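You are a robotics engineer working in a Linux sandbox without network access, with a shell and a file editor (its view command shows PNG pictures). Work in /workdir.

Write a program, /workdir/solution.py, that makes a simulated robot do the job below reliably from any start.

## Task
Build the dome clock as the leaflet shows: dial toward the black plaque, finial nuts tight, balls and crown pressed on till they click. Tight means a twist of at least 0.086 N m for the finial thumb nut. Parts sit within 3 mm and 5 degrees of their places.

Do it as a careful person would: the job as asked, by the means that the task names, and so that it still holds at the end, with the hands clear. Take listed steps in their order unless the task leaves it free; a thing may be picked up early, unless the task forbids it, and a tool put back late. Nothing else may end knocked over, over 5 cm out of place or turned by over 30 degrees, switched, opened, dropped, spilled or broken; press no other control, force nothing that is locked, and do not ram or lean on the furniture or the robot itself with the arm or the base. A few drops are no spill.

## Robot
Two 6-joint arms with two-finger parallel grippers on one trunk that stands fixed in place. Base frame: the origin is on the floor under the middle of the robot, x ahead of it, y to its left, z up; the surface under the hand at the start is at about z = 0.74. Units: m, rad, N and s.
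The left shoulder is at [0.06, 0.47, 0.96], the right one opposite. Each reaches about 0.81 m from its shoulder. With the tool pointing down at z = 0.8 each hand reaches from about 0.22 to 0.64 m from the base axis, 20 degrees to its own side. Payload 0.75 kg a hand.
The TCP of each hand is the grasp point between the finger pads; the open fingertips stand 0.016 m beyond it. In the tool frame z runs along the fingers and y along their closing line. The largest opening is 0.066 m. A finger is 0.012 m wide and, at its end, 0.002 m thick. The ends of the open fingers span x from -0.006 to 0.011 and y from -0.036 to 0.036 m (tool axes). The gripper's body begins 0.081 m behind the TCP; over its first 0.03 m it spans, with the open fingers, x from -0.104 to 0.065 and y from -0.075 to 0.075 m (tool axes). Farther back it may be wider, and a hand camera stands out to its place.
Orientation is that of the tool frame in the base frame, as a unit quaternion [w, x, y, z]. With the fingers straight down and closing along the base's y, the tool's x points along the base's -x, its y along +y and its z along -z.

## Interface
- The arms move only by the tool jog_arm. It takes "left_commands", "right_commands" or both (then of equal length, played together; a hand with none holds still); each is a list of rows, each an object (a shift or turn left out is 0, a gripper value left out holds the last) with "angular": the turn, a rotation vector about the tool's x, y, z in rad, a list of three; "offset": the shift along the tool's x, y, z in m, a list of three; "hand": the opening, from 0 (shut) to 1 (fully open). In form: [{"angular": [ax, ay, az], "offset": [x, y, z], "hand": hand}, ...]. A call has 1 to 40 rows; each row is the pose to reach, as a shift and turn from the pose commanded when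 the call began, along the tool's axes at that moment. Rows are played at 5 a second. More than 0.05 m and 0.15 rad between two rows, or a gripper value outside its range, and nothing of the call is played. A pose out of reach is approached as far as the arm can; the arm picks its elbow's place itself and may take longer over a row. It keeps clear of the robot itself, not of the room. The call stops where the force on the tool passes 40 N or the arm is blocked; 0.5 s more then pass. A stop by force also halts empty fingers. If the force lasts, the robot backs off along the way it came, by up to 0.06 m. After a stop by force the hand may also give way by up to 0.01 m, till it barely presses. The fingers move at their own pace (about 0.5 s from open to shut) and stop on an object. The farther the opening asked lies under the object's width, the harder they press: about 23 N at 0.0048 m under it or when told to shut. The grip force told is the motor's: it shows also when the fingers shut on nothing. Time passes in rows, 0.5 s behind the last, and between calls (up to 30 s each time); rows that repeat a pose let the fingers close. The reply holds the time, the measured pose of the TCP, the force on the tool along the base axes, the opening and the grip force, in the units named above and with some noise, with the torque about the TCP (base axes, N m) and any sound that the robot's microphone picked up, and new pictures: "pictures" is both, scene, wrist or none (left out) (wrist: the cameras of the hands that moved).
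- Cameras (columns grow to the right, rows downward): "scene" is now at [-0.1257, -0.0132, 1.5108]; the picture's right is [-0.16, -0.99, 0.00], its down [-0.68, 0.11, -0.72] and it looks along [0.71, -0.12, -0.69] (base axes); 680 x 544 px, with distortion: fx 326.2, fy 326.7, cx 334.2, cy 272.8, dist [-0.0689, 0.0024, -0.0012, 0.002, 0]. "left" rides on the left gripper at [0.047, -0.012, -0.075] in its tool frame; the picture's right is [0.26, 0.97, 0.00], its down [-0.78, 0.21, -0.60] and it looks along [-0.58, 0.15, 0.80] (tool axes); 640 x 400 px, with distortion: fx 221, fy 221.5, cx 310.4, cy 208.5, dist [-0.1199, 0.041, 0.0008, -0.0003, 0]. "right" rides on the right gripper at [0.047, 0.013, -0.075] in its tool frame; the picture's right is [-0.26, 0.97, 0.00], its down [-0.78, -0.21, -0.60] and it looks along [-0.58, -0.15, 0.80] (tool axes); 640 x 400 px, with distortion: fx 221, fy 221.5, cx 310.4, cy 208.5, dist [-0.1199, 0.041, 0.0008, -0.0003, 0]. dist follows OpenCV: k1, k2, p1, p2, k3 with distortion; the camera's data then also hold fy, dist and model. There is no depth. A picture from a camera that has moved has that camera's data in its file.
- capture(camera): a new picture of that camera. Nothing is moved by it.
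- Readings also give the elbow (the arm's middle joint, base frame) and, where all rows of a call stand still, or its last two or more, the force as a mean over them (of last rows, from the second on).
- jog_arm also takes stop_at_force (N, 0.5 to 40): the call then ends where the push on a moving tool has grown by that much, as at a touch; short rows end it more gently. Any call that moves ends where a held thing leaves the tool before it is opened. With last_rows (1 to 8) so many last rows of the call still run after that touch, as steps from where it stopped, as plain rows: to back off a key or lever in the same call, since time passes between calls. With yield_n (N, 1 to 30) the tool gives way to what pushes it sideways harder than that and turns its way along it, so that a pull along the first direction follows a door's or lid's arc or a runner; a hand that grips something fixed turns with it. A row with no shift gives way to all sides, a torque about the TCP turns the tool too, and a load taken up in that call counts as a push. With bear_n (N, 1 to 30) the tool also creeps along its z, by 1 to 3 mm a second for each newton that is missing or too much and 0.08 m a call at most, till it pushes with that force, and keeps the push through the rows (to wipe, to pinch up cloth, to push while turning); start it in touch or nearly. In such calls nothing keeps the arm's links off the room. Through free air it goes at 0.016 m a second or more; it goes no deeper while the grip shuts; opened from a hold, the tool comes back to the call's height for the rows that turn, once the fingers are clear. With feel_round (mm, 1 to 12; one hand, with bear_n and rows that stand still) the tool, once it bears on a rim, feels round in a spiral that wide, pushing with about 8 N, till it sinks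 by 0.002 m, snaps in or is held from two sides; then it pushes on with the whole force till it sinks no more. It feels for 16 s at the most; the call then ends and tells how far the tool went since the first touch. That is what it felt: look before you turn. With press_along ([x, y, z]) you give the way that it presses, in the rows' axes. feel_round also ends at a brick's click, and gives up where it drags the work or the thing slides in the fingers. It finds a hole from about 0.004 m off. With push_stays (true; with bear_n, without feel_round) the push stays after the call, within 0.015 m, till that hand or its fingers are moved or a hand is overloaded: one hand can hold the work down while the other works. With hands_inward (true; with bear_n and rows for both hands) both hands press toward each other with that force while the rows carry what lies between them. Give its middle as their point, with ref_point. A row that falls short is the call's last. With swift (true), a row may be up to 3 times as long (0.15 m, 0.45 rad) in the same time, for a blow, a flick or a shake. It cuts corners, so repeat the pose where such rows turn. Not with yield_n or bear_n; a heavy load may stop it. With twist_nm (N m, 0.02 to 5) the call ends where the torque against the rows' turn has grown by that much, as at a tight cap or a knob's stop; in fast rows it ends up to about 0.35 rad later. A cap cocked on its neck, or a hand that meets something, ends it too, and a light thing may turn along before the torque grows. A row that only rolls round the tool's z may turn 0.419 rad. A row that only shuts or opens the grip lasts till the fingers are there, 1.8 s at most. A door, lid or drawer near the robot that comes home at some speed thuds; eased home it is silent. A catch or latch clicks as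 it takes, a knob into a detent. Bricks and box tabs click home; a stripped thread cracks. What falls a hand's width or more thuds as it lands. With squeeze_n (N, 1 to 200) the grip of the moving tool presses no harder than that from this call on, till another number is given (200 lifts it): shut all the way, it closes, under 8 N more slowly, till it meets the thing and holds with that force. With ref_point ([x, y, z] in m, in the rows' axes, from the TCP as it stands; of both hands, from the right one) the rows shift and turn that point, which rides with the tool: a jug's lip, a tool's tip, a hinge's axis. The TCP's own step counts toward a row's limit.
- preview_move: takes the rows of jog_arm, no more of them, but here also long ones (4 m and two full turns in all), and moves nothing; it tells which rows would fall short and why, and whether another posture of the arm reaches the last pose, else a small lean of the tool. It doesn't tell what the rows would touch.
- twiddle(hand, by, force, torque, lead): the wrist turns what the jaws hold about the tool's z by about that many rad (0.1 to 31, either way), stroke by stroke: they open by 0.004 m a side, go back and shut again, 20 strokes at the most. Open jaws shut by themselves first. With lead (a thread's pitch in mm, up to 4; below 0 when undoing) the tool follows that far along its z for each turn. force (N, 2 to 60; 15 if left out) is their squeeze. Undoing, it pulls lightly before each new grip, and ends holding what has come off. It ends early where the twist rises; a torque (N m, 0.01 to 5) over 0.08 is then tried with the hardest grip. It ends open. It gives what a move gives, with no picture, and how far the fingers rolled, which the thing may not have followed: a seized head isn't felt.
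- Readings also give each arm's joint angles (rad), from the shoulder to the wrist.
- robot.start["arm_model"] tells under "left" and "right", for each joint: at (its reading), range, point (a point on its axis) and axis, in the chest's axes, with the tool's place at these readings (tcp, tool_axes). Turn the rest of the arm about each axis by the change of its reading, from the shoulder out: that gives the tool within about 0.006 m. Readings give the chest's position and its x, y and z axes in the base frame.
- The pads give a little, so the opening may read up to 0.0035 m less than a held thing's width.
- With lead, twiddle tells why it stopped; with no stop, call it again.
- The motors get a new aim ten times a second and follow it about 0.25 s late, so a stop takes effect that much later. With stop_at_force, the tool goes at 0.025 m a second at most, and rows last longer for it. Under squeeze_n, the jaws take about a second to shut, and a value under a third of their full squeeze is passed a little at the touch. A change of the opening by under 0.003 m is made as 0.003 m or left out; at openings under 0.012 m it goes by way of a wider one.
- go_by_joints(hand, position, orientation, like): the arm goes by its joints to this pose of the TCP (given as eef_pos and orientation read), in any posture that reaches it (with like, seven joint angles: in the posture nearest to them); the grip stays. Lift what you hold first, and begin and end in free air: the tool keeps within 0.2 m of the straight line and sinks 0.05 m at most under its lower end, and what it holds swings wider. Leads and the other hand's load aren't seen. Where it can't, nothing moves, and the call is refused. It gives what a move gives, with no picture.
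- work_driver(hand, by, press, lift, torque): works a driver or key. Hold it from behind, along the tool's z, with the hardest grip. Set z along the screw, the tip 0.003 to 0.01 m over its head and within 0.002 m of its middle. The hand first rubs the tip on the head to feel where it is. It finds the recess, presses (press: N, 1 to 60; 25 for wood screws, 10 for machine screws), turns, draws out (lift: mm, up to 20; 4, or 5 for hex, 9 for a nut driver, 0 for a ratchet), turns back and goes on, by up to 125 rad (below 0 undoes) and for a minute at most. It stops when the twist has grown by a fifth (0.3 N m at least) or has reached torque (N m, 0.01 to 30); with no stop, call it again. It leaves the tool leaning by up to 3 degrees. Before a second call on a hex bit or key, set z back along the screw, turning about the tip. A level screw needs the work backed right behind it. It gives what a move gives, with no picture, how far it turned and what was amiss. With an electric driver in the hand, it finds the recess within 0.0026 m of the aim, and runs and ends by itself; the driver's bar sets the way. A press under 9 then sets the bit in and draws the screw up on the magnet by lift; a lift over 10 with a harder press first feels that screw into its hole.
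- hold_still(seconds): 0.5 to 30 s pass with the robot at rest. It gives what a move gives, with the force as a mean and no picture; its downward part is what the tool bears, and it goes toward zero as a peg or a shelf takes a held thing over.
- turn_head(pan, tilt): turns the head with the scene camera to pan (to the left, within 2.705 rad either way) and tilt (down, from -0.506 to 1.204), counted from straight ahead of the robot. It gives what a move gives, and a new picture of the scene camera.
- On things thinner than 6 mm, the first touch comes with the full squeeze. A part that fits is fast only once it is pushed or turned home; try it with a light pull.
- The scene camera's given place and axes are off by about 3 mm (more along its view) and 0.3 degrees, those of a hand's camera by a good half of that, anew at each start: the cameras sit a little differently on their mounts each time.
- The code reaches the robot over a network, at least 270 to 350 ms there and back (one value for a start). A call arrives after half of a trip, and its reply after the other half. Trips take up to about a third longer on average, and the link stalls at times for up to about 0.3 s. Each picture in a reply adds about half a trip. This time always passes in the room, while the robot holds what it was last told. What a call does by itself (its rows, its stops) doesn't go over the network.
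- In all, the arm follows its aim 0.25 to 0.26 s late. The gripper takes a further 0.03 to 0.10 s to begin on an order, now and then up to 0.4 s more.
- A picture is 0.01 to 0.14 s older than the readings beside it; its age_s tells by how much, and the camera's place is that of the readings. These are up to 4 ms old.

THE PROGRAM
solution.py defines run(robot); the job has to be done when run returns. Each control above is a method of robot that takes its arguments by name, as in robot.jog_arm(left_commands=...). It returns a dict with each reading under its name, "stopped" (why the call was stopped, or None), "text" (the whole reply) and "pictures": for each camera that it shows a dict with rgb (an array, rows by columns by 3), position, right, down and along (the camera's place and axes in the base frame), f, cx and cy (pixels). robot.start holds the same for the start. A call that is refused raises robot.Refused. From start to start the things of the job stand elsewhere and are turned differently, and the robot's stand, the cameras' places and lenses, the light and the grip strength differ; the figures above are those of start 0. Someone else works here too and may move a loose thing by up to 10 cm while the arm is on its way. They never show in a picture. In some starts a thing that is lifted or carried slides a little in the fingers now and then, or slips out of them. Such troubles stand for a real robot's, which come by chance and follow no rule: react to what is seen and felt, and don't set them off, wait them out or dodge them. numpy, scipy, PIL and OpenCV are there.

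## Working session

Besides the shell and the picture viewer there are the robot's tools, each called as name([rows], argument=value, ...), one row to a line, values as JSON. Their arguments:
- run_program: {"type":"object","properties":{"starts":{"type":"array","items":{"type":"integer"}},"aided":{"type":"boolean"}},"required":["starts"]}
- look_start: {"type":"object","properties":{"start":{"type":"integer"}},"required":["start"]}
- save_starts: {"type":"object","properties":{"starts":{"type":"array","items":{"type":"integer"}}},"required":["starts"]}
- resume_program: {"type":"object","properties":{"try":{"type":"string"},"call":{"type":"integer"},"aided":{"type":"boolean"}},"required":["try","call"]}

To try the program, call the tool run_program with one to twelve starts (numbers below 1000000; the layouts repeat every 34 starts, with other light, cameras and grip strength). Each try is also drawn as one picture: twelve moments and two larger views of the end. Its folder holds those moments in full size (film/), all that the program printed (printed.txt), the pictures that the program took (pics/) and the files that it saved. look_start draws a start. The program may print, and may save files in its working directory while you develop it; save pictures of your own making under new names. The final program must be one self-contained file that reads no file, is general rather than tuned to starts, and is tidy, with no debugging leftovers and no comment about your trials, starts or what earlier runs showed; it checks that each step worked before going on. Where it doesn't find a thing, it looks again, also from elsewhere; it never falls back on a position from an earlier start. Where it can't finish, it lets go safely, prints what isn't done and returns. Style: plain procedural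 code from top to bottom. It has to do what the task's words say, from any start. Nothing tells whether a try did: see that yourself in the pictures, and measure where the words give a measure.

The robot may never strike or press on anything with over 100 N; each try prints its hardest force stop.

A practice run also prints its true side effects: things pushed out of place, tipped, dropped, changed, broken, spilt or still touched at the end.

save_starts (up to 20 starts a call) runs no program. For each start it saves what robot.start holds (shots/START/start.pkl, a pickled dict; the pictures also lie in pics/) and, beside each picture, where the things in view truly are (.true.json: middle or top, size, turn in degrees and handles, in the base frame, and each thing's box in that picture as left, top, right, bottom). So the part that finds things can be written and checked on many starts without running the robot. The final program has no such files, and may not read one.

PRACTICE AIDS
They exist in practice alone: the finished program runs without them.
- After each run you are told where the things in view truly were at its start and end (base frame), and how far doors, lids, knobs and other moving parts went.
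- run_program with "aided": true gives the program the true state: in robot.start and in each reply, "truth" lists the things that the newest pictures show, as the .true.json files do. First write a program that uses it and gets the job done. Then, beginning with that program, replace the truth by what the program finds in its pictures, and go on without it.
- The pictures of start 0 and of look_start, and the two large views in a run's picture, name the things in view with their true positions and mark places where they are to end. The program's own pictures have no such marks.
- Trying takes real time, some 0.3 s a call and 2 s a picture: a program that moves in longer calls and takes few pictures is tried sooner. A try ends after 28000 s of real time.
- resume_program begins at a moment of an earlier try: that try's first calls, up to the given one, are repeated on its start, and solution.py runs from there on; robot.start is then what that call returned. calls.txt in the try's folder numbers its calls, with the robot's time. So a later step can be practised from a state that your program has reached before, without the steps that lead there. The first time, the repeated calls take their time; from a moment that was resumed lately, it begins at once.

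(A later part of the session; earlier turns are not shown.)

```bash
cd /workdir; ls; wc -l src/*.py; cat solution.py; cat tmp/sol_job.py; cat dev/dry.py
```

```text
dev
pics
runs
shots
solution.py
src
start0
tmp
   188 src/a_geometry.py
    85 src/b_arm.py
    93 src/c_parts.py
   247 src/d_vision.py
   243 src/e_world.py
   209 src/f_motion.py
   165 src/g_planning.py
   176 src/h_grips.py
   220 src/i_finding.py
   280 src/j_looking.py
   303 src/k_handling.py
   410 src/l_steps.py
    61 src/m_run.py
  2680 total
import sys; sys.path.insert(0,'/workdir/dev')
from H import *
def ball_views(b,n,label):
    vs=[]
    for k in range(n):
        pl=viewpoint(middle_of(b),0.035,vs)
        if not pl: break
        tag('ball|%s|%s'%(b['name'],label)); vs.append(look_from(*pl)); tag(''); notice(vs[-1])
    true('ball')
def balls():
    job(0,0)
    B=[t for t in THINGS.values() if t['kind']=='ball']
    for b in B: ball_views(b,6,'start')
    T=[t['centre'] for r in L['replies'] for t in r.get('truth') or [] if t['name']=='pendulum ball' and t['tilt']>20]
    B=sorted([b for b in B if not T or norm(middle_of(b)-T[0])>.02],key=lambda b:-has_grip(b))
    b=B[0]
    for tilt in (45,70,100,130,165,110,55,15,0):
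        best=None
        for spot in free_spots(b)[:5]:
            p=plan_carry(b,place_of(b),[resting('ball',spot,tilt*DEG,k*np.pi/6) for k in range(12)],LIFT)
            if p and (not best or p['cost']<best['cost']): best=p
            if best and best['cost']<3: break
        if not best: say('no plan',tilt,show=True); continue
        say('tilt',tilt,short(best))
        S.take(b,best); S.set_down(b,best)
        ball_views(b,6,'%d'%tilt)
@guarded
def run(robot):
    if int(os.getcwd().split('start')[-1])%34 in (4,25): balls()
    else: job(attempts=5)
import sys; sys.path.insert(0,'/workdir/dev')
from H import *
@guarded
def run(robot):
    job(attempts=2)
"""kinematic dry run: dry.py layouts... (no vision, no physics)"""
import sys,time,traceback; sys.path.insert(0,'/workdir/dev'); sys.path.insert(0,'/workdir/tmp')
from du import *
import S
V='-v' in sys.argv
Q={}; W={}; C={'t':0,'want':None}; EV=[]
class Robot:
    class Refused(Exception): pass
S.NOW['robot']=Robot
def reply():
    r={'stopped':None,'text':''}
    for h in HANDS:
        p=tool_at(h,Q[h]); x,y,z,w=Rotation.from_matrix(p[:3,:3]).as_quat()
        r.update({h+'_eef_pos':p[:3,3],h+'_orientation':[w,x,y,z],h+'_joint angles':np.insert(Q[h],2,0),h+'_gripper_width':W[h],h+'_wrist_force':[0,0,0],h+'_wrist_torque':[0,0,0]})
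    S.NOW['reply']=r; return r
def check(h):
    th=held_by(h)
def slide(h,goal,**k):
    st=tool_now(h)
    for s in np.linspace(0,1,6)[1:]:
        q=true_joints(h,between(st,goal,s),Q[h])
        if q is None: raise RuntimeError('slide out of reach')
        if (q<JOINT_LOW).any() or (q>JOINT_HIGH).any(): raise RuntimeError('slide joint limit')
        Q[h]=q
    reply(); C['t']+=1.8; return True
def swing(h,q,splits=2): C['t']+=3; Q[h]=np.array(q); reply(); return True
def set_opening(h,o,**k):
    W[h]=o if o>0 or C['want'] is None else C['want']; C['want']=None if o==0 else C['want']; reply(); C['t']+=1.5
def picture(h):
    C['t']+=1.3; return {'pose':tool_now(h)@MOUNT[h],'seen':list(THINGS),'camera':h}
reach0=S.reach_for
def reach_for(t,plan):
    reach0(t,plan); C['want']=plan['width']
    EV.append(f"take {t['name']} {plan['hand'][0]} lean{tilt_of(plan['take']['tool']@FLIP)/DEG:.0f} c{plan['cost']:.1f}")
sd0=S.set_down
def set_down(t,plan): EV.append(f"  down {np.round(plan['goal'][:2,3],2)} tilt{tilt_of(plan['goal'])/DEG:.0f}"); sd0(t,plan)
drag0=S.drag
def drag(plan):
    a=place_of(THINGS['base']); drag0(plan); b=place_of(THINGS['base']); EV.append(f"  drag {np.round(a[:2,3],2)} {yaw_of(a)/DEG:.0f} -> {np.round(b[:2,3],2)} {yaw_of(b)/DEG:.0f}")
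def press(h,g,f,**k): S.NOW['heard']='snap'; return True
def screw(h,f): C['t']+=70; set_opening(h,.026)
def ft(thing,views,within): return 2
def sink(h,g): return slide(h,g)
for k,f in dict(slide=slide,swing=swing,set_opening=set_opening,picture=picture,look=picture,look_for=lambda t,h:True,take_in=lambda v:v,notice=lambda v,n=None:list(THINGS),measure_held=lambda *a:True,
  sink=sink,let_down=lambda h,g,e,s:slide(h,shifted(g,s*UP)),nudge=lambda *a:None,rest=lambda *a,**k:True,press=press,screw_down=screw,find_turn=ft,find_rods=lambda v,w:put('base',place_of(THINGS['base']),doubt_of(.001)),
  front_evidence=lambda *a:1.,reach_for=reach_for,set_down=set_down,drag=drag,take_stock=lambda:None).items(): setattr(S,k,f)
def layout(i):
    st=pickle.load(open(f'/workdir/shots/{i}/start.pkl','rb'))
    map_room(view_of(st,'scene')); ROOM['reserved']=np.zeros((0,3)); LOST.clear()
    seed(truth(i))
    for h in HANDS: Q[h]=PARKED.copy(); W[h]=WIDEST
    reply()
if __name__=='__main__':
  for i in [int(a) for a in sys.argv[1:] if a[0]!='-']:
    layout(i); C['t']=0; EV.clear(); t0=time.time(); times=[]; res='ok'
    for title,step in S.STEPS[1:]:
        t1=time.time()
        try: step()
        except RuntimeError as e: res=f'FAIL {title}: {e}'; break
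        except Exception: res=traceback.format_exc(); break
        times.append(round(time.time()-t1))
    b=place_of(THINGS['base'])
    print(i,res,'sim %.0f'%C['t'],'cpu',times,'downs',sum('down' in e for e in EV),'drags',sum('drag' in e for e in EV),'maxc',max([float(e.split(' c')[-1]) for e in EV if e.startswith('take')]+[0]),np.round(b[:2,3],2),round(yaw_of(b)/DEG),flush=True)
    if V: print('   '+'; '.join(EV))
```

```bash
cd /workdir; cat dev/H.py; cat src/a_geometry.py src/b_arm.py
```

```text
"""dev harness: logs every call, keeps replies (pictures included) for later."""
import sys, time, traceback, os
sys.path.insert(0,'/workdir/dev')
from du import *
import S
L={'f':None,'n':0,'replies':[],'tag':'','t0':0,'depth':0}
def say(*a,show=False):
    print(*a,file=L['f'],flush=True)
    if show: print(*a)
def tag(t): L['tag']=t; say('##',t)
def brief(r,h):
    p=S.true_pose(h,read_joints(r,h),read_pose(r,h))
    return f"{h[0].upper()} {np.round(p[:3,3]*1000,1)} F{r[h+'_wrist_force']} T{r[h+'_wrist_torque']} w{r[h+'_gripper_width']*1000:.1f} g{r[h+'_gripper_force']}"
class Proxy:
    def __init__(s,robot): s.robot=robot; s.start=robot.start; s.Refused=robot.Refused
    def __getattr__(s,control):
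        def call(**a):
            try: r=getattr(s.robot,control)(**a)
            except s.robot.Refused as e:
                say('REFUSED',control,str(e)[:150]); L['n']+=L.get('count_refused',0); raise
            L['n']+=1
            h=a.get('hand') or ('left' if 'left_commands' in a else 'right' if 'right_commands' in a else None)
            extra=[l for l in r['text'].split('\n') if l and not l.startswith(('left_','right_','chest','head','time')) and 'joints allow' not in l]
            opts={k:v for k,v in a.items() if not k.endswith('commands') and k not in('hand','position','orientation','like') and v!='none'}
            say(f"{L['n']:4d} {r.get('time',0):6.1f}/{time.time()-L['t0']:.0f} {control[:6]}{len(a.get(str(h)+'_commands',[]))}",brief(r,h) if h and h+'_eef_pos' in r else '',opts or '',r['stopped'] or '',extra or '')
            k=dict(r,tag=L['tag'],n=L['n'],errors={c:e.copy() for c,e in S.ERRORS.items()},args=a); k.pop('text')
            if r.get('pictures'):
                k['things']={t['name']:(t['kind'],t['where'],S.place_of(t)) for t in S.THINGS.values()}
                k['pictures']={c:dict(p,rgb=cv2.imencode('.jpg',p['rgb'][...,::-1],[cv2.IMWRITE_JPEG_QUALITY,97,cv2.IMWRITE_JPEG_SAMPLING_FACTOR,cv2.IMWRITE_JPEG_SAMPLING_FACTOR_444])[1]) for c,p in r['pictures'].items()}
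            L['replies'].append(k); L['time']=r.get('time',L.get('time',0))
            if r.get('truth'): L['truth']=r['truth']
            return r
        return call
def short(x):
    if isinstance(x,dict):
        if 'name' in x: return x['name']
        if 'cost' in x and 'hand' in x:
            t=x.get('take',{}).get('tool'); u=x.get('set',{}).get('tool')
            return f"<{x['hand'][0]} c{x['cost']:.1f}"+''.join(f" lean{tilt_of(p@FLIP)/DEG:.0f}" for p in (t,u) if p is not None)+'>'
        if 'camera' in x: return 'view'+str(x.get('seen',''))
        return 'dict'
    if isinstance(x,np.ndarray): return str(np.round(x[:3,3]*1000,1))+f'y{yaw_of(x)/DEG:.1f}t{tilt_of(x)/DEG:.1f}' if x.shape==(4,4) else str(np.round(x,4)) if x.size<7 else 'arr'
    if isinstance(x,(list,tuple)): return str(list(x)) if all(isinstance(y,str) for y in x) else f'[{len(x)}]'
    if isinstance(x,float): return f'{x:.4f}'
    return '' if callable(x) else str(x)
def trace(name,after=None,before=True):
    f=getattr(S,name)
    def g(*a,**k):
        if before: say('>',name,*[short(x) for x in a])
        out=f(*a,**k)
        if after: say('<',name,after(out,*a))
        return out
    setattr(S,name,g)
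def state(names=None): return '; '.join(f"{t['name']}:{t['where'][0]} {short(place_of(t))}" for t in S.THINGS.values() if names is None or t['name'] in names)
def begin(robot,n=0):
    robot=Proxy(robot)
    L.update(f=open('log.txt','w'),n=n,replies=[],t0=time.time())
    S.NOW.update(robot=robot,reply=robot.start)
    for h in HANDS: S.ARMS[h]['aim']=read_pose(robot.start,h)
    L['replies'].append(dict(robot.start,tag='start',n=n))
    S.print=lambda *a: say('!!',L['n'],*a,show=True)
    for n in ('take','set_down','seat_part','leave','drag','settle_base','tighten','take_stock','stand_back','search','preview','bring'): trace(n)
    trace('sits',lambda o,*a:o,False); trace('dome_is_home',lambda o:f"{o} {short(S.THINGS['dome']['mount'])}",False)
    trace('press_on',lambda o,*a:o); trace('examine',lambda o,*a:short(place_of(o)))
    trace('check_front',lambda o,n:state([n])); trace('front_evidence',lambda o,*a:'%.2f'%o,False)
    trace('notice',lambda o,*a:' '.join(x.replace(' ','') for x in o),False)
    trace('measure_held',lambda o,t,*a:f"{o} {short(t['in_hand'])}",False)
    trace('find',lambda o,n,v:state(n),False); trace('find_turn',lambda o,t,*a:f"{o} {short(place_of(t))}",False)
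    trace('refit',lambda o,t,*a:f"{o} {short(place_of(t))}",False); trace('find_rods',lambda o,*a:state(['base']),False)
    trace('let_down',lambda o,h,g,e,s:f"{o} miss {np.round(miss(h,g)*1e3,1)} short {s*1e3:.1f} q3 {joints_now(h)[2]:.2f}"); trace('lower',lambda o,h,g,*a:f"{o} miss {np.round(miss(h,g)*1e3,1)}",False)
    return robot
def end():
    pickle.dump(L['replies'],open('log.pkl','wb')); say('calls %d sim %.0f real %.0f'%(L['n'],L.get('time',0),time.time()-L['t0']),show=True)
STATE=('LOST','THINGS','STAYS','DOUBT','ERRORS','ARMS','ROOM','COLOUR_GAIN')
def checkpoint(name):
    pickle.dump((L['n'],{k:getattr(S,k) for k in STATE}),open(f'ck_{name}.pkl','wb')); say('CHECKPOINT',name,L['n'],'|',state())
def restore(path):
    n,d=pickle.load(open(path,'rb')); L['n']=n
    for k,v in d.items():
        o=getattr(S,k)
        if isinstance(o,list): o[:]=v
        else: o.clear(); o.update(v)
def guarded(f):
    def run(robot):
        robot=begin(robot)
        try: f(robot)
        except Exception: say(traceback.format_exc()[-700:],show=True)
        finally: end()
    return run
def job(first=0,last=99,attempts=None):
    if attempts: S.ATTEMPTS=attempts
    for k,(title,step) in enumerate(S.STEPS):
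        if first<=k<=last:
            tag(title)
            if not S.carry_out(title,step):
                say('FAILED at',title,show=True); checkpoint('fail'); return
            checkpoint(str(k))
def replies(run):
    R=pickle.load(open(glob.glob(f'/workdir/runs/{run}*/log.pkl')[0],'rb'))
    return {r['n']:r for r in R}
def view_at(R,n,cam=None,errors=True):
    r=R[n]; cam=cam or list(r['pictures'])[0]; p=r['pictures'][cam]
    if p['rgb'].ndim<3: p['rgb']=cv2.imdecode(p['rgb'],1)[...,::-1]
    if errors and 'errors' in r:
        for c,e in r['errors'].items(): S.ERRORS[c]=e.copy()
    v=view_of(r,cam); v['n']=n; v['tag']=r['tag']; v['things']=r.get('things'); return v
def ori(az,lean=0): return rot_z(az*DEG)@rot_y(-lean*DEG)@FLIP[:3,:3]
def true(*names):
    for t in L.get('truth',[]):
        if NAMES.get(t['name']) in names: say('   TRUE',t['name'],t['centre'],'yaw',t['yaw'],'tilt',t['tilt'],t['foot_top_z'])
"""Builds the dome clock: base, pendulum, balls, pillars, platform, nuts, movement, crown, dome."""
from itertools import product

import cv2
import numpy as np
from scipy import ndimage
from scipy.optimize import linear_sum_assignment
from scipy.spatial import ConvexHull, KDTree
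from scipy.spatial.transform import Rotation

TABLE = 0.74
MM = 0.001
DEG = np.pi / 180
UP = np.array([0.0, 0.0, 1.0])
HANDS = ("left", "right")

# ---------------------------------------------------------------- poses


def rot_x(a):
    c, s = np.cos(a), np.sin(a)
    return np.array([[1, 0, 0], [0, c, -s], [0, s, c]])


def rot_y(a):
    c, s = np.cos(a), np.sin(a)
    return np.array([[c, 0, s], [0, 1, 0], [-s, 0, c]])


def rot_z(a):
    c, s = np.cos(a), np.sin(a)
    return np.array([[c, -s, 0], [s, c, 0], [0, 0, 1]])


def rot_of(vector):
    return cv2.Rodrigues(np.array(vector, float))[0]


def vector_of(rot):
    return Rotation.from_matrix(rot).as_rotvec()


def unit(v):
    return v / np.maximum(np.linalg.norm(v, axis=-1, keepdims=True), 1e-12)


def norm(v):
    return float(np.dot(v, v)) ** 0.5


def wrap(angle, period=2 * np.pi):
    return (angle + period / 2) % period - period / 2


def rot_between(a, b):
    """The shortest turn that takes direction a to direction b."""
    axis = np.cross(a, b)
    if norm(axis) < 1e-9:
        return np.eye(3) if a @ b > 0 else rot_of(np.pi * unit(np.cross(a, [0.6, 0.48, 0.64])))
    return rot_of(unit(axis) * np.arctan2(norm(axis), a @ b))


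def pose_of(position=(0, 0, 0), rot=None):
    pose = np.eye(4)
    pose[:3, 3] = position
    if rot is not None:
        pose[:3, :3] = rot
    return pose


def inverse(pose):
    return pose_of(-pose[:3, :3].T @ pose[:3, 3], pose[:3, :3].T)


def carry(pose, points):
    return np.asarray(points, float) @ pose[:3, :3].T + pose[:3, 3]


def shifted(pose, shift):
    return pose_of(pose[:3, 3] + shift, pose[:3, :3])


def twisted(pose, twist):
    """The pose shifted by twist[:3] and turned about its own origin by twist[3:], in base axes."""
    return pose_of(pose[:3, 3] + twist[:3], rot_of(twist[3:]) @ pose[:3, :3])


def twist_between(a, b):
    return np.r_[b[:3, 3] - a[:3, 3], vector_of(b[:3, :3] @ a[:3, :3].T)]


def between(a, b, share):
    return twisted(a, twist_between(a, b) * share)


def spun(pose, angle):
    return pose @ pose_of(rot=rot_z(angle))


def levelled(pose):
    return pose_of(pose[:3, 3], rot_between(pose[:3, 2], UP) @ pose[:3, :3])


def yaw_of(pose):
    return float(np.arctan2(pose[1, 0], pose[0, 0]))


def tilt_of(pose):
    return float(np.arccos(np.clip(pose[2, 2], -1, 1)))


def gap(a, b):
    """The level distance between two poses."""
    return norm(a[:2, 3] - b[:2, 3])


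# ---------------------------------------------------------------- bodies made of convex pieces (sizes in mm)


def turned_piece(profile, at=(0, 0), sides=24):
    """Corners of a convex lathe shape; the profile lists (radius, height)."""
    a = np.arange(sides) * 2 * np.pi / sides
    grow = 2 / (1 + np.cos(np.pi / sides))
    return MM * np.vstack([np.c_[at[0] + grow * r * np.cos(a), at[1] + grow * r * np.sin(a), np.full(sides, z)]
                           for r, z in profile])


def box_piece(xs, ys, zs):
    return MM * np.array([[x, y, z] for x in xs for y in ys for z in zs], float)


def block_of(cloud):
    """A convex piece for clearance checks: its corners and the planes of its faces and of its bounding box."""
    hull = ConvexHull(cloud)
    box = np.c_[np.r_[np.eye(3), -np.eye(3)], np.r_[-cloud.max(0), cloud.min(0)]]
    planes = np.vstack([hull.equations, box])
    distinct = np.unique(np.round(planes[:, :3] * 4), axis=0, return_index=True)[1]
    return {"corners": cloud[hull.vertices], "planes": planes[distinct], "low": cloud.min(0), "high": cloud.max(0)}


def body_of(*pieces):
    """Edges of the pieces, each with the normals of its two faces."""
    ends, normals, owner, corners = [], [], [], []
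    for number, cloud in enumerate(pieces):
        hull = ConvexHull(cloud)
        face = np.repeat(np.arange(len(hull.simplices)), 3)
        other = hull.neighbors.ravel()
        pair = np.stack([np.roll(hull.simplices, -1, 1).ravel(), np.roll(hull.simplices, -2, 1).ravel()], 1)
        both = np.stack([hull.equations[face, :3], hull.equations[other, :3]], 1)
        keep = (face < other) & ((both[:, 0] * both[:, 1]).sum(1) < 1 - 1e-7)
        ends.append(cloud[pair[keep]])
        normals.append(both[keep])
        owner.append(np.full(keep.sum(), number))
        corners.append(cloud[hull.vertices])
    every = np.vstack(corners)
    middle = (every.min(0) + every.max(0)) / 2
    return {"ends": np.vstack(ends), "normals": np.vstack(normals), "owner": np.concatenate(owner),
            "corners": corners, "middle": middle, "radius": float(np.linalg.norm(every - middle, axis=1).max())}


def sight_planes(body, eye):
    """The edges that outline each piece as seen from the eye, and the planes through them and the eye."""
    facing = np.einsum("ekj,ej->ek", body["normals"], eye - body["ends"][:, 0]) > 0
    rim = facing[:, 0] != facing[:, 1]
    ends, owner = body["ends"][rim], body["owner"][rim]
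    planes = unit(np.cross(ends[:, 0] - eye, ends[:, 1] - eye))
    inner = np.array([c.mean(0) for c in body["corners"]])[owner]
    planes *= -np.sign((planes * (inner - eye)).sum(1))[:, None]
    return ends, planes, owner


def angle_outside(rays, planes, owner):
    """For each ray and piece, the angle by which the ray misses the piece (below 0: it hits)."""
    return np.maximum.reduceat(rays @ planes.T, np.flatnonzero(np.diff(owner, prepend=-1)), axis=1)


def outline(body, eye, step, margin):
    """Points along the body's outline, 'step' rad apart, with the edge's direction and the way out."""
    ends, planes, owner = sight_planes(body, eye)
    length = np.linalg.norm(unit(ends[:, 1] - eye) - unit(ends[:, 0] - eye), axis=1)
    total = np.cumsum(length)
    at = np.arange(step / 2, total[-1], step)
    edge = np.searchsorted(total, at)
    along = ends[edge, 1] - ends[edge, 0]
    points = ends[edge, 1] - along * ((total[edge] - at) / length[edge])[:, None]
    free = angle_outside(unit(points - eye) + planes[edge] * margin, planes, owner).min(1) > 0.7 * margin
    return points[free], unit(along[free]), planes[edge][free]


# ---------------------------------------------------------------- the arms' kinematics

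SHOULDER = {"left": np.array([0.06, 0.47, 0.96]), "right": np.array([0.06, -0.47, 0.96])}
MIRROR = {"left": -1.0, "right": 1.0}
UPPER_ARM = np.array([0.06, 0.0, 0.3])
FOREARM = 0.3
HAND_LENGTH = 0.2
JOINT_LOW = np.array([-3.054, -1.815, 0.035, -3.054, -1.832, -3.054])
JOINT_HIGH = np.array([3.054, 1.221, 3.106, 3.054, 2.199, 3.054])
MOUNT = {"left": pose_of([0.0469, -0.0127, -0.0748], rot_of([-0.5436, -0.4188, 1.2633])),
         "right": pose_of([0.0471, 0.0121, -0.0755], rot_of([-0.4476, -0.5821, 1.7585]))}

# What calibration finds for an arm: six joint offsets, the shoulder's shift (3) and lean (2), and the
# camera's shift and turn on its mount (6). For the scene camera: its shift and turn.
ARM_SPREAD = np.array([0.009] * 3 + [0.05] * 3 + [0.004] * 3 + [0.008] * 2 + [0.002] * 3 + [0.0035] * 3)
ERROR_SPREAD = {"left": ARM_SPREAD, "right": ARM_SPREAD, "scene": np.array([0.004] * 3 + [0.006] * 3)}
ERRORS = {name: np.zeros(len(spread)) for name, spread in ERROR_SPREAD.items()}


def links(hand, q):
    """The tool's pose, and a point and the axis of each joint."""
    s, shoulder = MIRROR[hand], SHOULDER[hand]
    waist = rot_z(s * q[0])
    upper = waist @ rot_y(q[1])
    fore = upper @ rot_y(q[2])
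    rolled = fore @ rot_z(s * q[3])
    tool = rolled @ rot_y(q[4]) @ rot_z(s * q[5])
    elbow = shoulder + upper @ UPPER_ARM
    wrist = elbow + FOREARM * fore[:, 2]
    return (pose_of(wrist + HAND_LENGTH * tool[:, 2], tool),
            np.array([shoulder, shoulder, elbow, wrist, wrist, wrist]),
            np.array([s * UP, waist[:, 1], waist[:, 1], s * fore[:, 2], rolled[:, 1], s * tool[:, 2]]))


def tool_at(hand, q):
    return links(hand, q)[0]


def joints_for(hand, pose, near=None):
    """Joint angles (elbow up) for a tool pose, or None; of the two wrist postures the one nearer to 'near'."""
    s = MIRROR[hand]
    w = pose[:3, 3] - HAND_LENGTH * pose[:3, 2] - SHOULDER[hand]
    upper = norm(UPPER_ARM)
    cosine = (w @ w - upper ** 2 - FOREARM ** 2) / (2 * upper * FOREARM)
    if abs(cosine) > 1:
        return None
    bend, crook, heading = np.arccos(cosine), np.arctan2(UPPER_ARM[0], UPPER_ARM[2]), np.arctan2(w[1], w[0])
    lift = np.arctan2(np.hypot(w[0], w[1]), w[2]) - np.arctan2(FOREARM * np.sin(bend), upper + FOREARM * cosine) - crook
    m = (rot_z(heading) @ rot_y(lift + bend + crook)).T @ pose[:3, :3]
    q = np.array([s * heading, lift, bend + crook, s * np.arctan2(m[1, 2], m[0, 2]),
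                  np.arccos(np.clip(m[2, 2], -1, 1)), s * np.arctan2(m[2, 1], -m[2, 0])])
    flipped = np.r_[q[:3], wrap(q[3] + np.pi), -q[4], wrap(q[5] + np.pi)]
    roll = 0.0 if near is None else near[3]
    return q if abs(q[3] - roll) <= abs(flipped[3] - roll) else flipped


def read_joints(reply, hand):
    return np.array(reply[hand + "_joint angles"])[[0, 1, 3, 4, 5, 6]]


def read_pose(reply, hand):
    w, x, y, z = reply[hand + "_orientation"]
    return pose_of(reply[hand + "_eef_pos"], Rotation.from_quat([x, y, z, w]).as_matrix())


def shoulder_error(hand):
    shoulder = pose_of(SHOULDER[hand])
    return twisted(shoulder, np.r_[ERRORS[hand][6:11], 0]) @ inverse(shoulder)


def true_tool(hand, q):
    """Where the tool truly is when the joints read q."""
    return shoulder_error(hand) @ tool_at(hand, q + ERRORS[hand][:6])


def true_pose(hand, q, read):
    """The same, with the finer digits of the pose that was read."""
    return true_tool(hand, q) @ inverse(tool_at(hand, q)) @ read


def true_joints(hand, pose, near=None):
    """The joint readings at which the tool truly has that pose, or None."""
    q = joints_for(hand, inverse(shoulder_error(hand)) @ pose, near)
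    return None if q is None else q - ERRORS[hand][:6]
```

```bash
cd /workdir; cat src/c_parts.py src/d_vision.py
```

```text
# ---------------------------------------------------------------- the parts (origin: the middle of the underside)

ROD = 49.0
ROD_TOP = 113.0
DECK = 27.7
SOCKET_TOP = 39.5
PIN_CIRCLE = 25.0


def finger_pieces(side):
    tip = [[x, side * y, 16] for x in (0, 9.5) for y in (-0.5, 2.5)]
    root = [[x, side * y, z] for x, z in ((-22, -56), (15, -42)) for y in (6, 27)]
    bulge = [[x, side * y, z] for x, z in ((16, -38), (28, -47), (28, -57), (22, -62), (-20, -62)) for y in (6.5, 27.5)]
    return [MM * np.array(tip + root, float), MM * np.array(bulge, float),
            box_piece((-14, 19), (side * 7, side * 27), (-82, -58))]


def pendulum_pieces():
    pieces = [turned_piece([(3.6, 0), (3.6, 14)], sides=12), turned_piece([(8, 14), (8, 19), (3.2, 22.5)], sides=16),
              turned_piece([(3.1, 22), (3.1, 46)], sides=12), turned_piece([(5.5, 46), (5.5, 64)], sides=16)]
    arm = [box_piece((0, PIN_CIRCLE), (-3.3, 3.3), (14.3, 17.3)), turned_piece([(6, 14), (6, 17.3)], (PIN_CIRCLE, 0), 16),
           turned_piece([(1.9, 17), (1.9, 24)], (PIN_CIRCLE, 0), 8)]
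    return pieces + [piece @ rot_z((45 + 90 * k) * DEG).T for k in range(4) for piece in arm]


def pair_of_pins(radius, low, high, spacing):
    return [turned_piece([(radius, low), (radius, high)], (side * spacing, 0), 12) for side in (-1, 1)]


def skin_of(pieces):
    """Points all over the pieces' faces, closer together on small pieces."""
    clouds = []
    for cloud in pieces:
        spacing = np.clip(np.ptp(cloud, axis=0).min() / 8, 0.002, 0.007)
        spacing = max(spacing, np.sort(np.ptp(cloud, axis=0))[1] / 30)
        points = []
        for triangle in cloud[ConvexHull(cloud).simplices]:
            count = int(np.linalg.norm(triangle - np.roll(triangle, 1, 0), axis=1).max() / spacing) + 1
            a, b = np.triu_indices(count + 1)
            points.append(np.c_[a, b - a, count - b] / count @ triangle)
        points = np.vstack(points)
        clouds.append(points[np.unique(np.round(points / spacing), axis=0, return_index=True)[1]])
    return np.vstack(clouds)


def kind_of(features, hidden=(), turns=0):
    """A kind of thing: the bodies whose edges show (with their colour), further solid pieces, and its symmetry."""
    pieces = [piece for body, _ in features for piece in body] + list(hidden)
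    return {"features": [(body_of(*body), stuff) for body, stuff in features], "solid": body_of(*pieces),
            "skin": skin_of(pieces), "hull": block_of(np.vstack(pieces)), "turns": turns}


DISC = [turned_piece([(77, 0), (77, 12.5), (72, 19.5)], sides=64), turned_piece([(62, 19), (62, 25), (60, DECK)], sides=64)]
PLAQUE = box_piece((-19.5, 19.5), (-78.7, -74), (2, 13))
DIAL = turned_piece([(31, 14), (31, 18.4)], sides=48) @ rot_x(90 * DEG).T + [0, 0, 35.5 * MM]
KINDS = {
    "base": kind_of([(DISC, "brass"), (pair_of_pins(2, ROD_TOP - 14, ROD_TOP, ROD), "pale")],
                    [PLAQUE, turned_piece([(8.7, DECK), (8.7, SOCKET_TOP)])] + pair_of_pins(2, DECK, ROD_TOP, ROD), turns=1),
    "pendulum": kind_of([(pendulum_pieces(), "brass")], turns=4),
    "ball": kind_of([([turned_piece([(10.3 * np.cos(a), 8.4 + 10.3 * np.sin(a)) for a in np.linspace(-0.95, 1.45, 12)])],
                      "brass")]),
    "pillar": kind_of([([turned_piece([(6.7, 0), (6.7, 70)]), turned_piece([(8.5, 0), (8.5, 4.5)]),
                         turned_piece([(8.5, 65.5), (8.5, 70)])], "brass")]),
    "platform": kind_of([([box_piece((-58, 58), (-14.3, 14.3), (0, 3))], "brass"), (pair_of_pins(2.5, 3, 13, 14), "pale")],
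                        turns=2),
    "nut": kind_of([([turned_piece([(8, 0), (8, 13.5), (4, 16.3)]),
                      turned_piece([(4, 16.3), (5.2, 19.3), (5.2, 20.6), (1, 28)], sides=16)], "brass")]),
    "movement": kind_of([([box_piece((-24, 24), (-14, 14), (0, 60.5)), DIAL, turned_piece([(7.2, 60), (7.2, 72)])], "works")],
                        turns=1),
    "crown": kind_of([([turned_piece([(2.5, 0), (2.5, 9)], sides=12), turned_piece([(5.6, 8.6), (5.6, 9.6), (3.8, 11.4)], sides=16),
                        turned_piece([(3.8, 11.4), (8.4, 15.3), (8.4, 24.7), (2.3, 26.8)]),
                        turned_piece([(2.3, 26.8), (2.9, 30.5), (0.4, 34)], sides=12)], "brass")]),
    "dome": kind_of([([turned_piece([(12, 208), (12, 219.7), (9.7, 222)]), turned_piece([(7.2, 199.8), (7.2, 208)]),
                       turned_piece([(15.7, 195.8), (13.5, 199.8)])], "brass")],
                    [turned_piece([(67, 0)] + [(67 * np.cos(a), 132 + 67 * np.sin(a)) for a in np.linspace(0, 1.4, 7)])]),
    "board": kind_of([([box_piece((-115, 115), (-85, 85), (0, 8))], "wood")],
                     [box_piece((x - 4, x + 4), (33, 82), (8, 20)) for x in (-85, -15)]
                     + [turned_piece([(2, 8), (2, 15)], (x, -60), 8) for x in (-85, -28, 28)]
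                     + [turned_piece([(11, 8), (11, 22)], (59, 33), 12)], turns=1),
    "block": kind_of([([box_piece((-25, 25), (-25, 25), (0, 18.6))], "wood")], turns=4),
}
FIXTURES = ("board", "block")
FINGER = {side: body_of(*finger_pieces(side)) for side in (-1, 1)}
PALM = [block_of(box_piece((-34, 30), (-76, 76), (-112, -81))), block_of(box_piece((0, 66), (-38, 38), (-125, -69))),
        block_of(box_piece((-105, 0), (-45, 45), (-165, -81))), block_of(box_piece((-45, 45), (-55, 55), (-230, -110)))]
HAND_BOX = box_piece((-105, 66), (-76, 76), (-230, 16))
FINGER_BLOCKS = {side: [block_of(piece) for piece in finger_pieces(side)] for side in (-1, 1)}


def outer_body(kind):
    return KINDS[kind]["features"][0][0]

# ---------------------------------------------------------------- pictures

COLOUR_GAIN = {camera: np.ones(3, np.float32) for camera in ERRORS}


def view_of(reply, camera):
    """A picture with its camera's data and the colour maps that the fits work on."""
    picture = reply["pictures"][camera]
    u, _, vt = np.linalg.svd(np.array([picture["right"], picture["down"], picture["along"]], float).T)
    view = {"camera": camera, "read": pose_of(picture["position"], u @ vt), "dist": np.array(picture["dist"], float),
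            "focal": np.array([picture["f"], picture["fy"]]), "centre": np.array([picture["cx"], picture["cy"]])}
    rgb = picture["rgb"].astype(np.float32)
    view["covered"] = np.zeros(rgb.shape[:2], np.uint8)
    if camera != "scene":
        view["joints"] = read_joints(reply, camera)
        view["read"] = pose_of(reply[camera + "_eef_pos"], u @ vt @ MOUNT[camera][:3, :3].T)
        view["opening"] = reply[camera + "_gripper_width"]
    locate(view)
    add_colour_maps(view, rgb)
    return view


def camera_pose(view):
    camera = view["camera"]
    if camera == "scene":
        return twisted(view["read"], ERRORS["scene"])
    return true_pose(camera, view["joints"], view["read"]) @ twisted(MOUNT[camera], ERRORS[camera][11:])


def locate(view):
    """Sets the view's camera pose, and what the fingers hide, by the present calibration."""
    view["pose"] = camera_pose(view)
    if view["camera"] != "scene":
        view["tool"] = true_pose(view["camera"], view["joints"], view["read"])
        fingers = np.zeros_like(view["covered"])
        for side in (-1, 1):
            paint(view, FINGER[side], view["tool"] @ pose_of([0, side * view["opening"] / 2, 0]), fingers)
        view["covered"] = cv2.dilate(fingers, np.ones((7, 7), np.uint8))


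def add_colour_maps(view, rgb):
    """Balances the colours on the green table top, then tells brass, wood and table apart."""
    soft = cv2.GaussianBlur(rgb, (0, 0), 0.7)
    red, green, blue = soft[::4, ::4].transpose(2, 0, 1)
    felt = (green > 1.1 * red) & (green > 1.03 * blue) & (blue > 0.6 * green) & (green > 35)
    if felt.mean() > 0.08:
        gain = np.array([0.8, 1.0, 0.79]) / np.median(soft[::4, ::4][felt] / green[felt][:, None], axis=0)
        COLOUR_GAIN[view["camera"]] = np.clip(gain, 0.8, 1.25).astype(np.float32)
    red, green, blue = (soft * COLOUR_GAIN[view["camera"]]).transpose(2, 0, 1)
    top = np.maximum(red, green)
    blueness = (blue + 3) / (top + 3)
    view["rgb"], view["blueness"] = rgb * COLOUR_GAIN[view["camera"]], blueness
    view["table"] = ((green > 1.1 * red) & (blueness > 0.62) & (blueness < 0.95)).astype(np.float32)
    view["wood"] = ((red > 1.18 * green) & (blueness > 0.42) & (blueness < 0.68) & (red > 45)).astype(np.float32)
    span = int(np.clip(0.017 * view["focal"][0] / (view["pose"][2, 3] - TABLE), 6, 40))
    woody = cv2.dilate((cv2.blur(view["wood"], (span, span)) > 0.85).astype(np.uint8), np.ones((2 * span + 3,) * 2, np.uint8))
    deep = np.clip((0.50 - blueness) / 0.1, 0, 1) * (top > 22)
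    glint = (green > 150) & (red < 1.2 * green) & (red > green) & (green - blue > 50)
    warm = np.clip((red / (green + 1) - 0.96) / 0.1, 0, 1) * (blueness < 0.7) * (top > 35) * (woody == 0)
    view["brass"] = np.maximum(np.maximum(deep, warm), glint).astype(np.float32)
    white = (red > 0.95 * green) & (blueness > 0.68) & (top > 70)
    view["works"] = cv2.morphologyEx(np.maximum(view["brass"], white), cv2.MORPH_CLOSE, np.ones((3, 3)))


def pixels_of(view, points):
    """Where points of the base frame fall in the picture."""
    local = carry(inverse(view["pose"]), points)
    depth = np.maximum(local[..., 2], 0.3 * np.hypot(local[..., 0], local[..., 1]) + 1e-6)
    x, y = local[..., 0] / depth, local[..., 1] / depth
    k1, k2, p1, p2, k3 = view["dist"]
    r2 = x * x + y * y
    capped = np.minimum(r2, 3.5)
    scale = 1 + capped * (k1 + capped * (k2 + capped * k3))
    return view["centre"] + view["focal"] * np.stack([x * scale + 2 * p1 * x * y + p2 * (r2 + 2 * x * x),
                                                      y * scale + p1 * (r2 + 2 * y * y) + 2 * p2 * x * y], -1)


def rays_of(view, pixels):
    """The directions in the base frame that pixels look along."""
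    seen = (np.asarray(pixels, float) - view["centre"]) / view["focal"]
    k1, k2, p1, p2, k3 = view["dist"]
    x, y = seen[..., 0], seen[..., 1]
    for _ in range(12):
        r2 = x * x + y * y
        scale = 1 + r2 * (k1 + r2 * (k2 + r2 * k3))
        x, y = ((seen[..., 0] - 2 * p1 * x * y - p2 * (r2 + 2 * x * x)) / scale,
                (seen[..., 1] - p1 * (r2 + 2 * y * y) - 2 * p2 * x * y) / scale)
    return unit(np.stack([x, y, np.ones_like(x)], -1) @ view["pose"][:3, :3].T)


def points_at_height(view, pixels, height):
    rays, eye = rays_of(view, pixels), view["pose"][:3, 3]
    return eye + rays * ((height - eye[2]) / np.minimum(rays[..., 2], -0.02))[..., None]


def paint(view, body, pose, canvas, origin=(0, 0), zoom=1):
    """Fills the body's silhouette into the canvas, whose top left pixel is the picture's pixel 'origin'."""
    ends, _, owner = sight_planes(body, carry(inverse(pose), view["pose"][:3, 3]))
    share = np.linspace(0, 1, 2 if body["radius"] < 0.04 else 6)[:, None]
    points = ends[:, None, 0] * (1 - share) + ends[:, None, 1] * share
    pixels = np.clip((pixels_of(view, carry(pose, points)) - origin + 0.5) * zoom - 0.5, -4000, 4000)
    for number in np.unique(owner):
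        ring = pixels[owner == number].reshape(-1, 2)
        offsets = ring - ring.mean(0)
        ring = ring[np.argsort(np.arctan2(offsets[:, 1], offsets[:, 0]))]
        cv2.fillPoly(canvas, [np.round(ring * 16).astype(np.int32)], 1, shift=4)
    return canvas


def sample(image, pixels):
    pixels = np.asarray(pixels, np.float32)
    return cv2.remap(image, pixels[..., 0], pixels[..., 1], cv2.INTER_LINEAR, borderMode=cv2.BORDER_REPLICATE)


def in_picture(view, pixels, border=3):
    return ((pixels >= border) & (pixels <= np.array(view["covered"].shape[::-1]) - 1 - border)).all(-1)


def in_sight(view, pixels, border=3):
    rows, columns = view["covered"].shape
    x, y = np.round(pixels[..., 0]).astype(int), np.round(pixels[..., 1]).astype(int)
    return in_picture(view, pixels, border) & (view["covered"][np.clip(y, 0, rows - 1), np.clip(x, 0, columns - 1)] == 0)


# ---------------------------------------------------------------- fitting a body to the edges in a picture


def edge_offsets(view, pixels, normals, stuff, reach):
    """How far out along the normals the picture's edge lies (pixels), and where one was found at all."""
    steps = np.arange(-reach - 3, reach + 3.01, 0.5)
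    line = pixels[:, None] + normals[:, None] * steps[:, None]
    rgb = sample(view["rgb"], line)
    red, green = rgb[..., 0], rgb[..., 1]
    change = rgb[:, :-2] - rgb[:, 2:]
    if stuff in ("brass", "wood", "works"):
        share = ndimage.uniform_filter1d(sample(view[stuff], line), 3, axis=1)
        jump = share[:, 2:-10] - share[:, 10:-2]
        fall = change @ np.float32([1, -1, 0] if stuff == "wood" else [0.22, 0, -1])
        if stuff != "wood":
            fall = np.where(green[:, :-2] + red[:, :-2] > 1.5 * (green[:, 2:] + red[:, 2:]), np.abs(fall), fall)
        fall = fall[:, 4:-4]
        score = (jump > 0.45) * fall[:, 1:-1] / (fall.max(1, keepdims=True).clip(4, None))
        least = 3.0
    else:
        fall = {"any": np.linalg.norm(change, axis=2) / 1.5, "dark": -change.mean(2), "pale": change[..., 2]}[stuff][:, 4:-4]
        score = np.sqrt(np.clip(fall[:, 1:-1] / fall.max(1, keepdims=True).clip(3, None), 0, 1))
        least = 3.5 if stuff == "any" else 2.0
    peak = (fall[:, 1:-1] >= fall[:, :-2]) & (fall[:, 1:-1] >= fall[:, 2:]) & (fall[:, 1:-1] > least)
    score = peak * np.minimum(score, 0.7) * (1 - 0.6 * np.abs(steps[6:-6]) / reach)
    best, rows = score.argmax(1), np.arange(len(pixels))
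    before, here, after = fall[rows, best], fall[rows, best + 1], fall[rows, best + 2]
    offsets = steps[6:-6][best] + 0.25 * (after - before) / np.maximum(2 * here - before - after, 1e-3)
    found = (score[rows, best] > 0.1) & in_sight(view, pixels + normals * np.clip(offsets, -reach, reach)[:, None])
    return np.where(found, offsets, 0.0), found


def edge_terms(view, body, pose, stuff, reach):
    """Misfits along the outline (pixels), their slopes by a twist of the pose, and the count of points in sight."""
    eye = carry(inverse(pose), view["pose"][:3, 3])
    pixel = 1 / view["focal"][0]
    size = body["radius"] / max(norm(body["middle"] - eye), 0.02) / pixel
    points, along, outward = outline(body, eye, np.clip(size / 25, 1.0, 3.0) * pixel, 1.2 * pixel)
    points, along, outward = carry(pose, points), along @ pose[:3, :3].T, outward @ pose[:3, :3].T
    pixels = pixels_of(view, points)
    seen = in_sight(view, pixels)
    if not seen.any():
        return np.zeros(0), np.zeros((0, 6)), 0, np.zeros((0, 2))
    points, along, outward, pixels = points[seen], along[seen], outward[seen], pixels[seen]
    slope = (pixels_of(view, points[:, None] + 1e-5 * np.eye(3)) - pixels[:, None]) / 1e-5
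    tangent = unit(np.einsum("nk,nkj->nj", along, slope))
    normals = np.c_[tangent[:, 1], -tangent[:, 0]]
    normals *= np.sign((normals * np.einsum("nk,nkj->nj", outward, slope)).sum(1))[:, None]
    offsets, found = edge_offsets(view, pixels, normals, stuff, reach)
    push = np.einsum("nkj,nj->nk", slope, normals)
    slopes = np.c_[push, np.cross(points - pose[:3, 3], push)]
    return offsets[found], slopes[found], len(points), (pixels + normals * offsets[:, None])[found]


def edge_weights(misfits, reach):
    """Weights that discount stray edges; neighbouring points share their errors, hence the wide spread."""
    return 1 / (1 + (misfits / max(0.6, reach / 4)) ** 2) ** 2 / max(0.7, reach / 3) ** 2


def fit(view, features, pose, spread, reaches=(6, 4, 3, 2, 2)):
    """The pose that suits the picture's edges best, starting from one that is good to 'spread' (or that covariance).

    Also tells the share of the visible outline that lies on edges, the count of such points, and the
    information and pull that the edges alone put on a twist of the pose. Blur and gloss make outlines
    look a little fatter or thinner, so that is fitted along as a seventh unknown.
    """
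    first, prior = pose, np.zeros((7, 7))
    prior[:6, :6] = np.diag(1 / np.maximum(spread, 1e-6) ** 2) if np.ndim(spread) == 1 else np.linalg.inv(spread)
    prior[6, 6] = 1 / 0.35 ** 2
    for reach in reaches:
        terms = [edge_terms(view, body, pose, stuff, reach) for body, stuff in features]
        misfits, slopes = np.concatenate([t[0] for t in terms]), np.vstack([t[1] for t in terms])
        slopes = np.c_[slopes, np.ones(len(slopes))]
        step, drift = np.zeros(7), np.r_[twist_between(first, pose), 0]
        for soften in (2, 1, 1):
            weighted = slopes.T * edge_weights(misfits - slopes @ step, reach * soften) * min(1, 120 / max(len(misfits), 1))
            step = np.linalg.solve(weighted @ slopes + prior, weighted @ misfits - prior @ drift)
        pose = twisted(pose, step[:6])
    good = int((np.abs(misfits - slopes @ step) < 1.0).sum())
    whole, pull = weighted @ slopes, weighted @ (misfits - slopes[:, :6] @ step[:6])
    by_swell = whole[:6, 6] / (whole[6, 6] + prior[6, 6])
    return {"pose": pose, "share": good / max(sum(t[2] for t in terms), 1), "count": good,
            "information": whole[:6, :6] - np.outer(by_swell, whole[6, :6]), "pull": pull[:6] - by_swell * pull[6]}


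def good_fit(view, features, pose, spread, least, reaches=(6, 4, 3, 2, 2)):
    """The fit, if more than the 'least' share of the outline bears it out, else None.

    Brass mirrors what is round it, so at need edges of any colour will do, but more of them are asked for.
    """
    for edges, share in ((features, least), ([(body, "any") for body, _ in features], 0.67)):
        found = fit(view, edges, pose, spread, reaches)
        if found["share"] > share and found["count"] >= 12:
            return found
    return None


def match(view, body, stuff, pose, within):
    """Shifts the body level by up to 'within' (m) to where its silhouette best covers the stuff: score and pose."""
    middle = carry(pose, body["middle"])
    centre = pixels_of(view, middle)
    slope = (pixels_of(view, middle + 1e-3 * np.eye(3)) - centre) / 1e-3
    scale = np.linalg.norm(slope, axis=1).max()
    if not in_picture(view, centre, -0.4 * body["radius"] * scale):
        return -1.0, pose
    zoom = min(1.0, 24 / (body["radius"] * scale))
    half, slack = int(1.5 * body["radius"] * scale * zoom) + 4, int(within * scale * zoom) + 1
    origin = centre - half / zoom + 0.5 / zoom - 0.5
    inner = paint(view, body, pose, np.zeros((2 * half, 2 * half), np.uint8), origin, zoom)
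    width = 2 * int(np.clip(0.25 * body["radius"] * scale * zoom, 2, 6)) + 1
    ring = cv2.dilate(inner, cv2.getStructuringElement(cv2.MORPH_ELLIPSE, (width, width))) - inner
    steps = (np.arange(2 * (half + slack)) - slack + 0.5) / zoom - 0.5
    pixels = origin + np.stack(np.meshgrid(steps, steps), -1)
    visible = in_sight(view, pixels, 0).astype(np.float32)
    shown = sample(view[stuff], pixels) * visible
    hit, area, spill, rim = [cv2.matchTemplate(image, shape.astype(np.float32), cv2.TM_CCORR)
                             for shape in (inner, ring) for image in (shown, visible)]
    score = hit / np.maximum(area, 0.55 * inner.sum() + 1) - spill / np.maximum(rim, 0.3 * ring.sum() + 1)
    row, column = np.unravel_index(score.argmax(), score.shape)
    shift = np.linalg.solve(slope[:2] @ slope[:2].T + (0.1 * scale) ** 2 * np.eye(2),
                            slope[:2] @ (np.array([column, row]) - slack) / zoom)
    return float(score.max()), shifted(pose, [*shift, 0])
```

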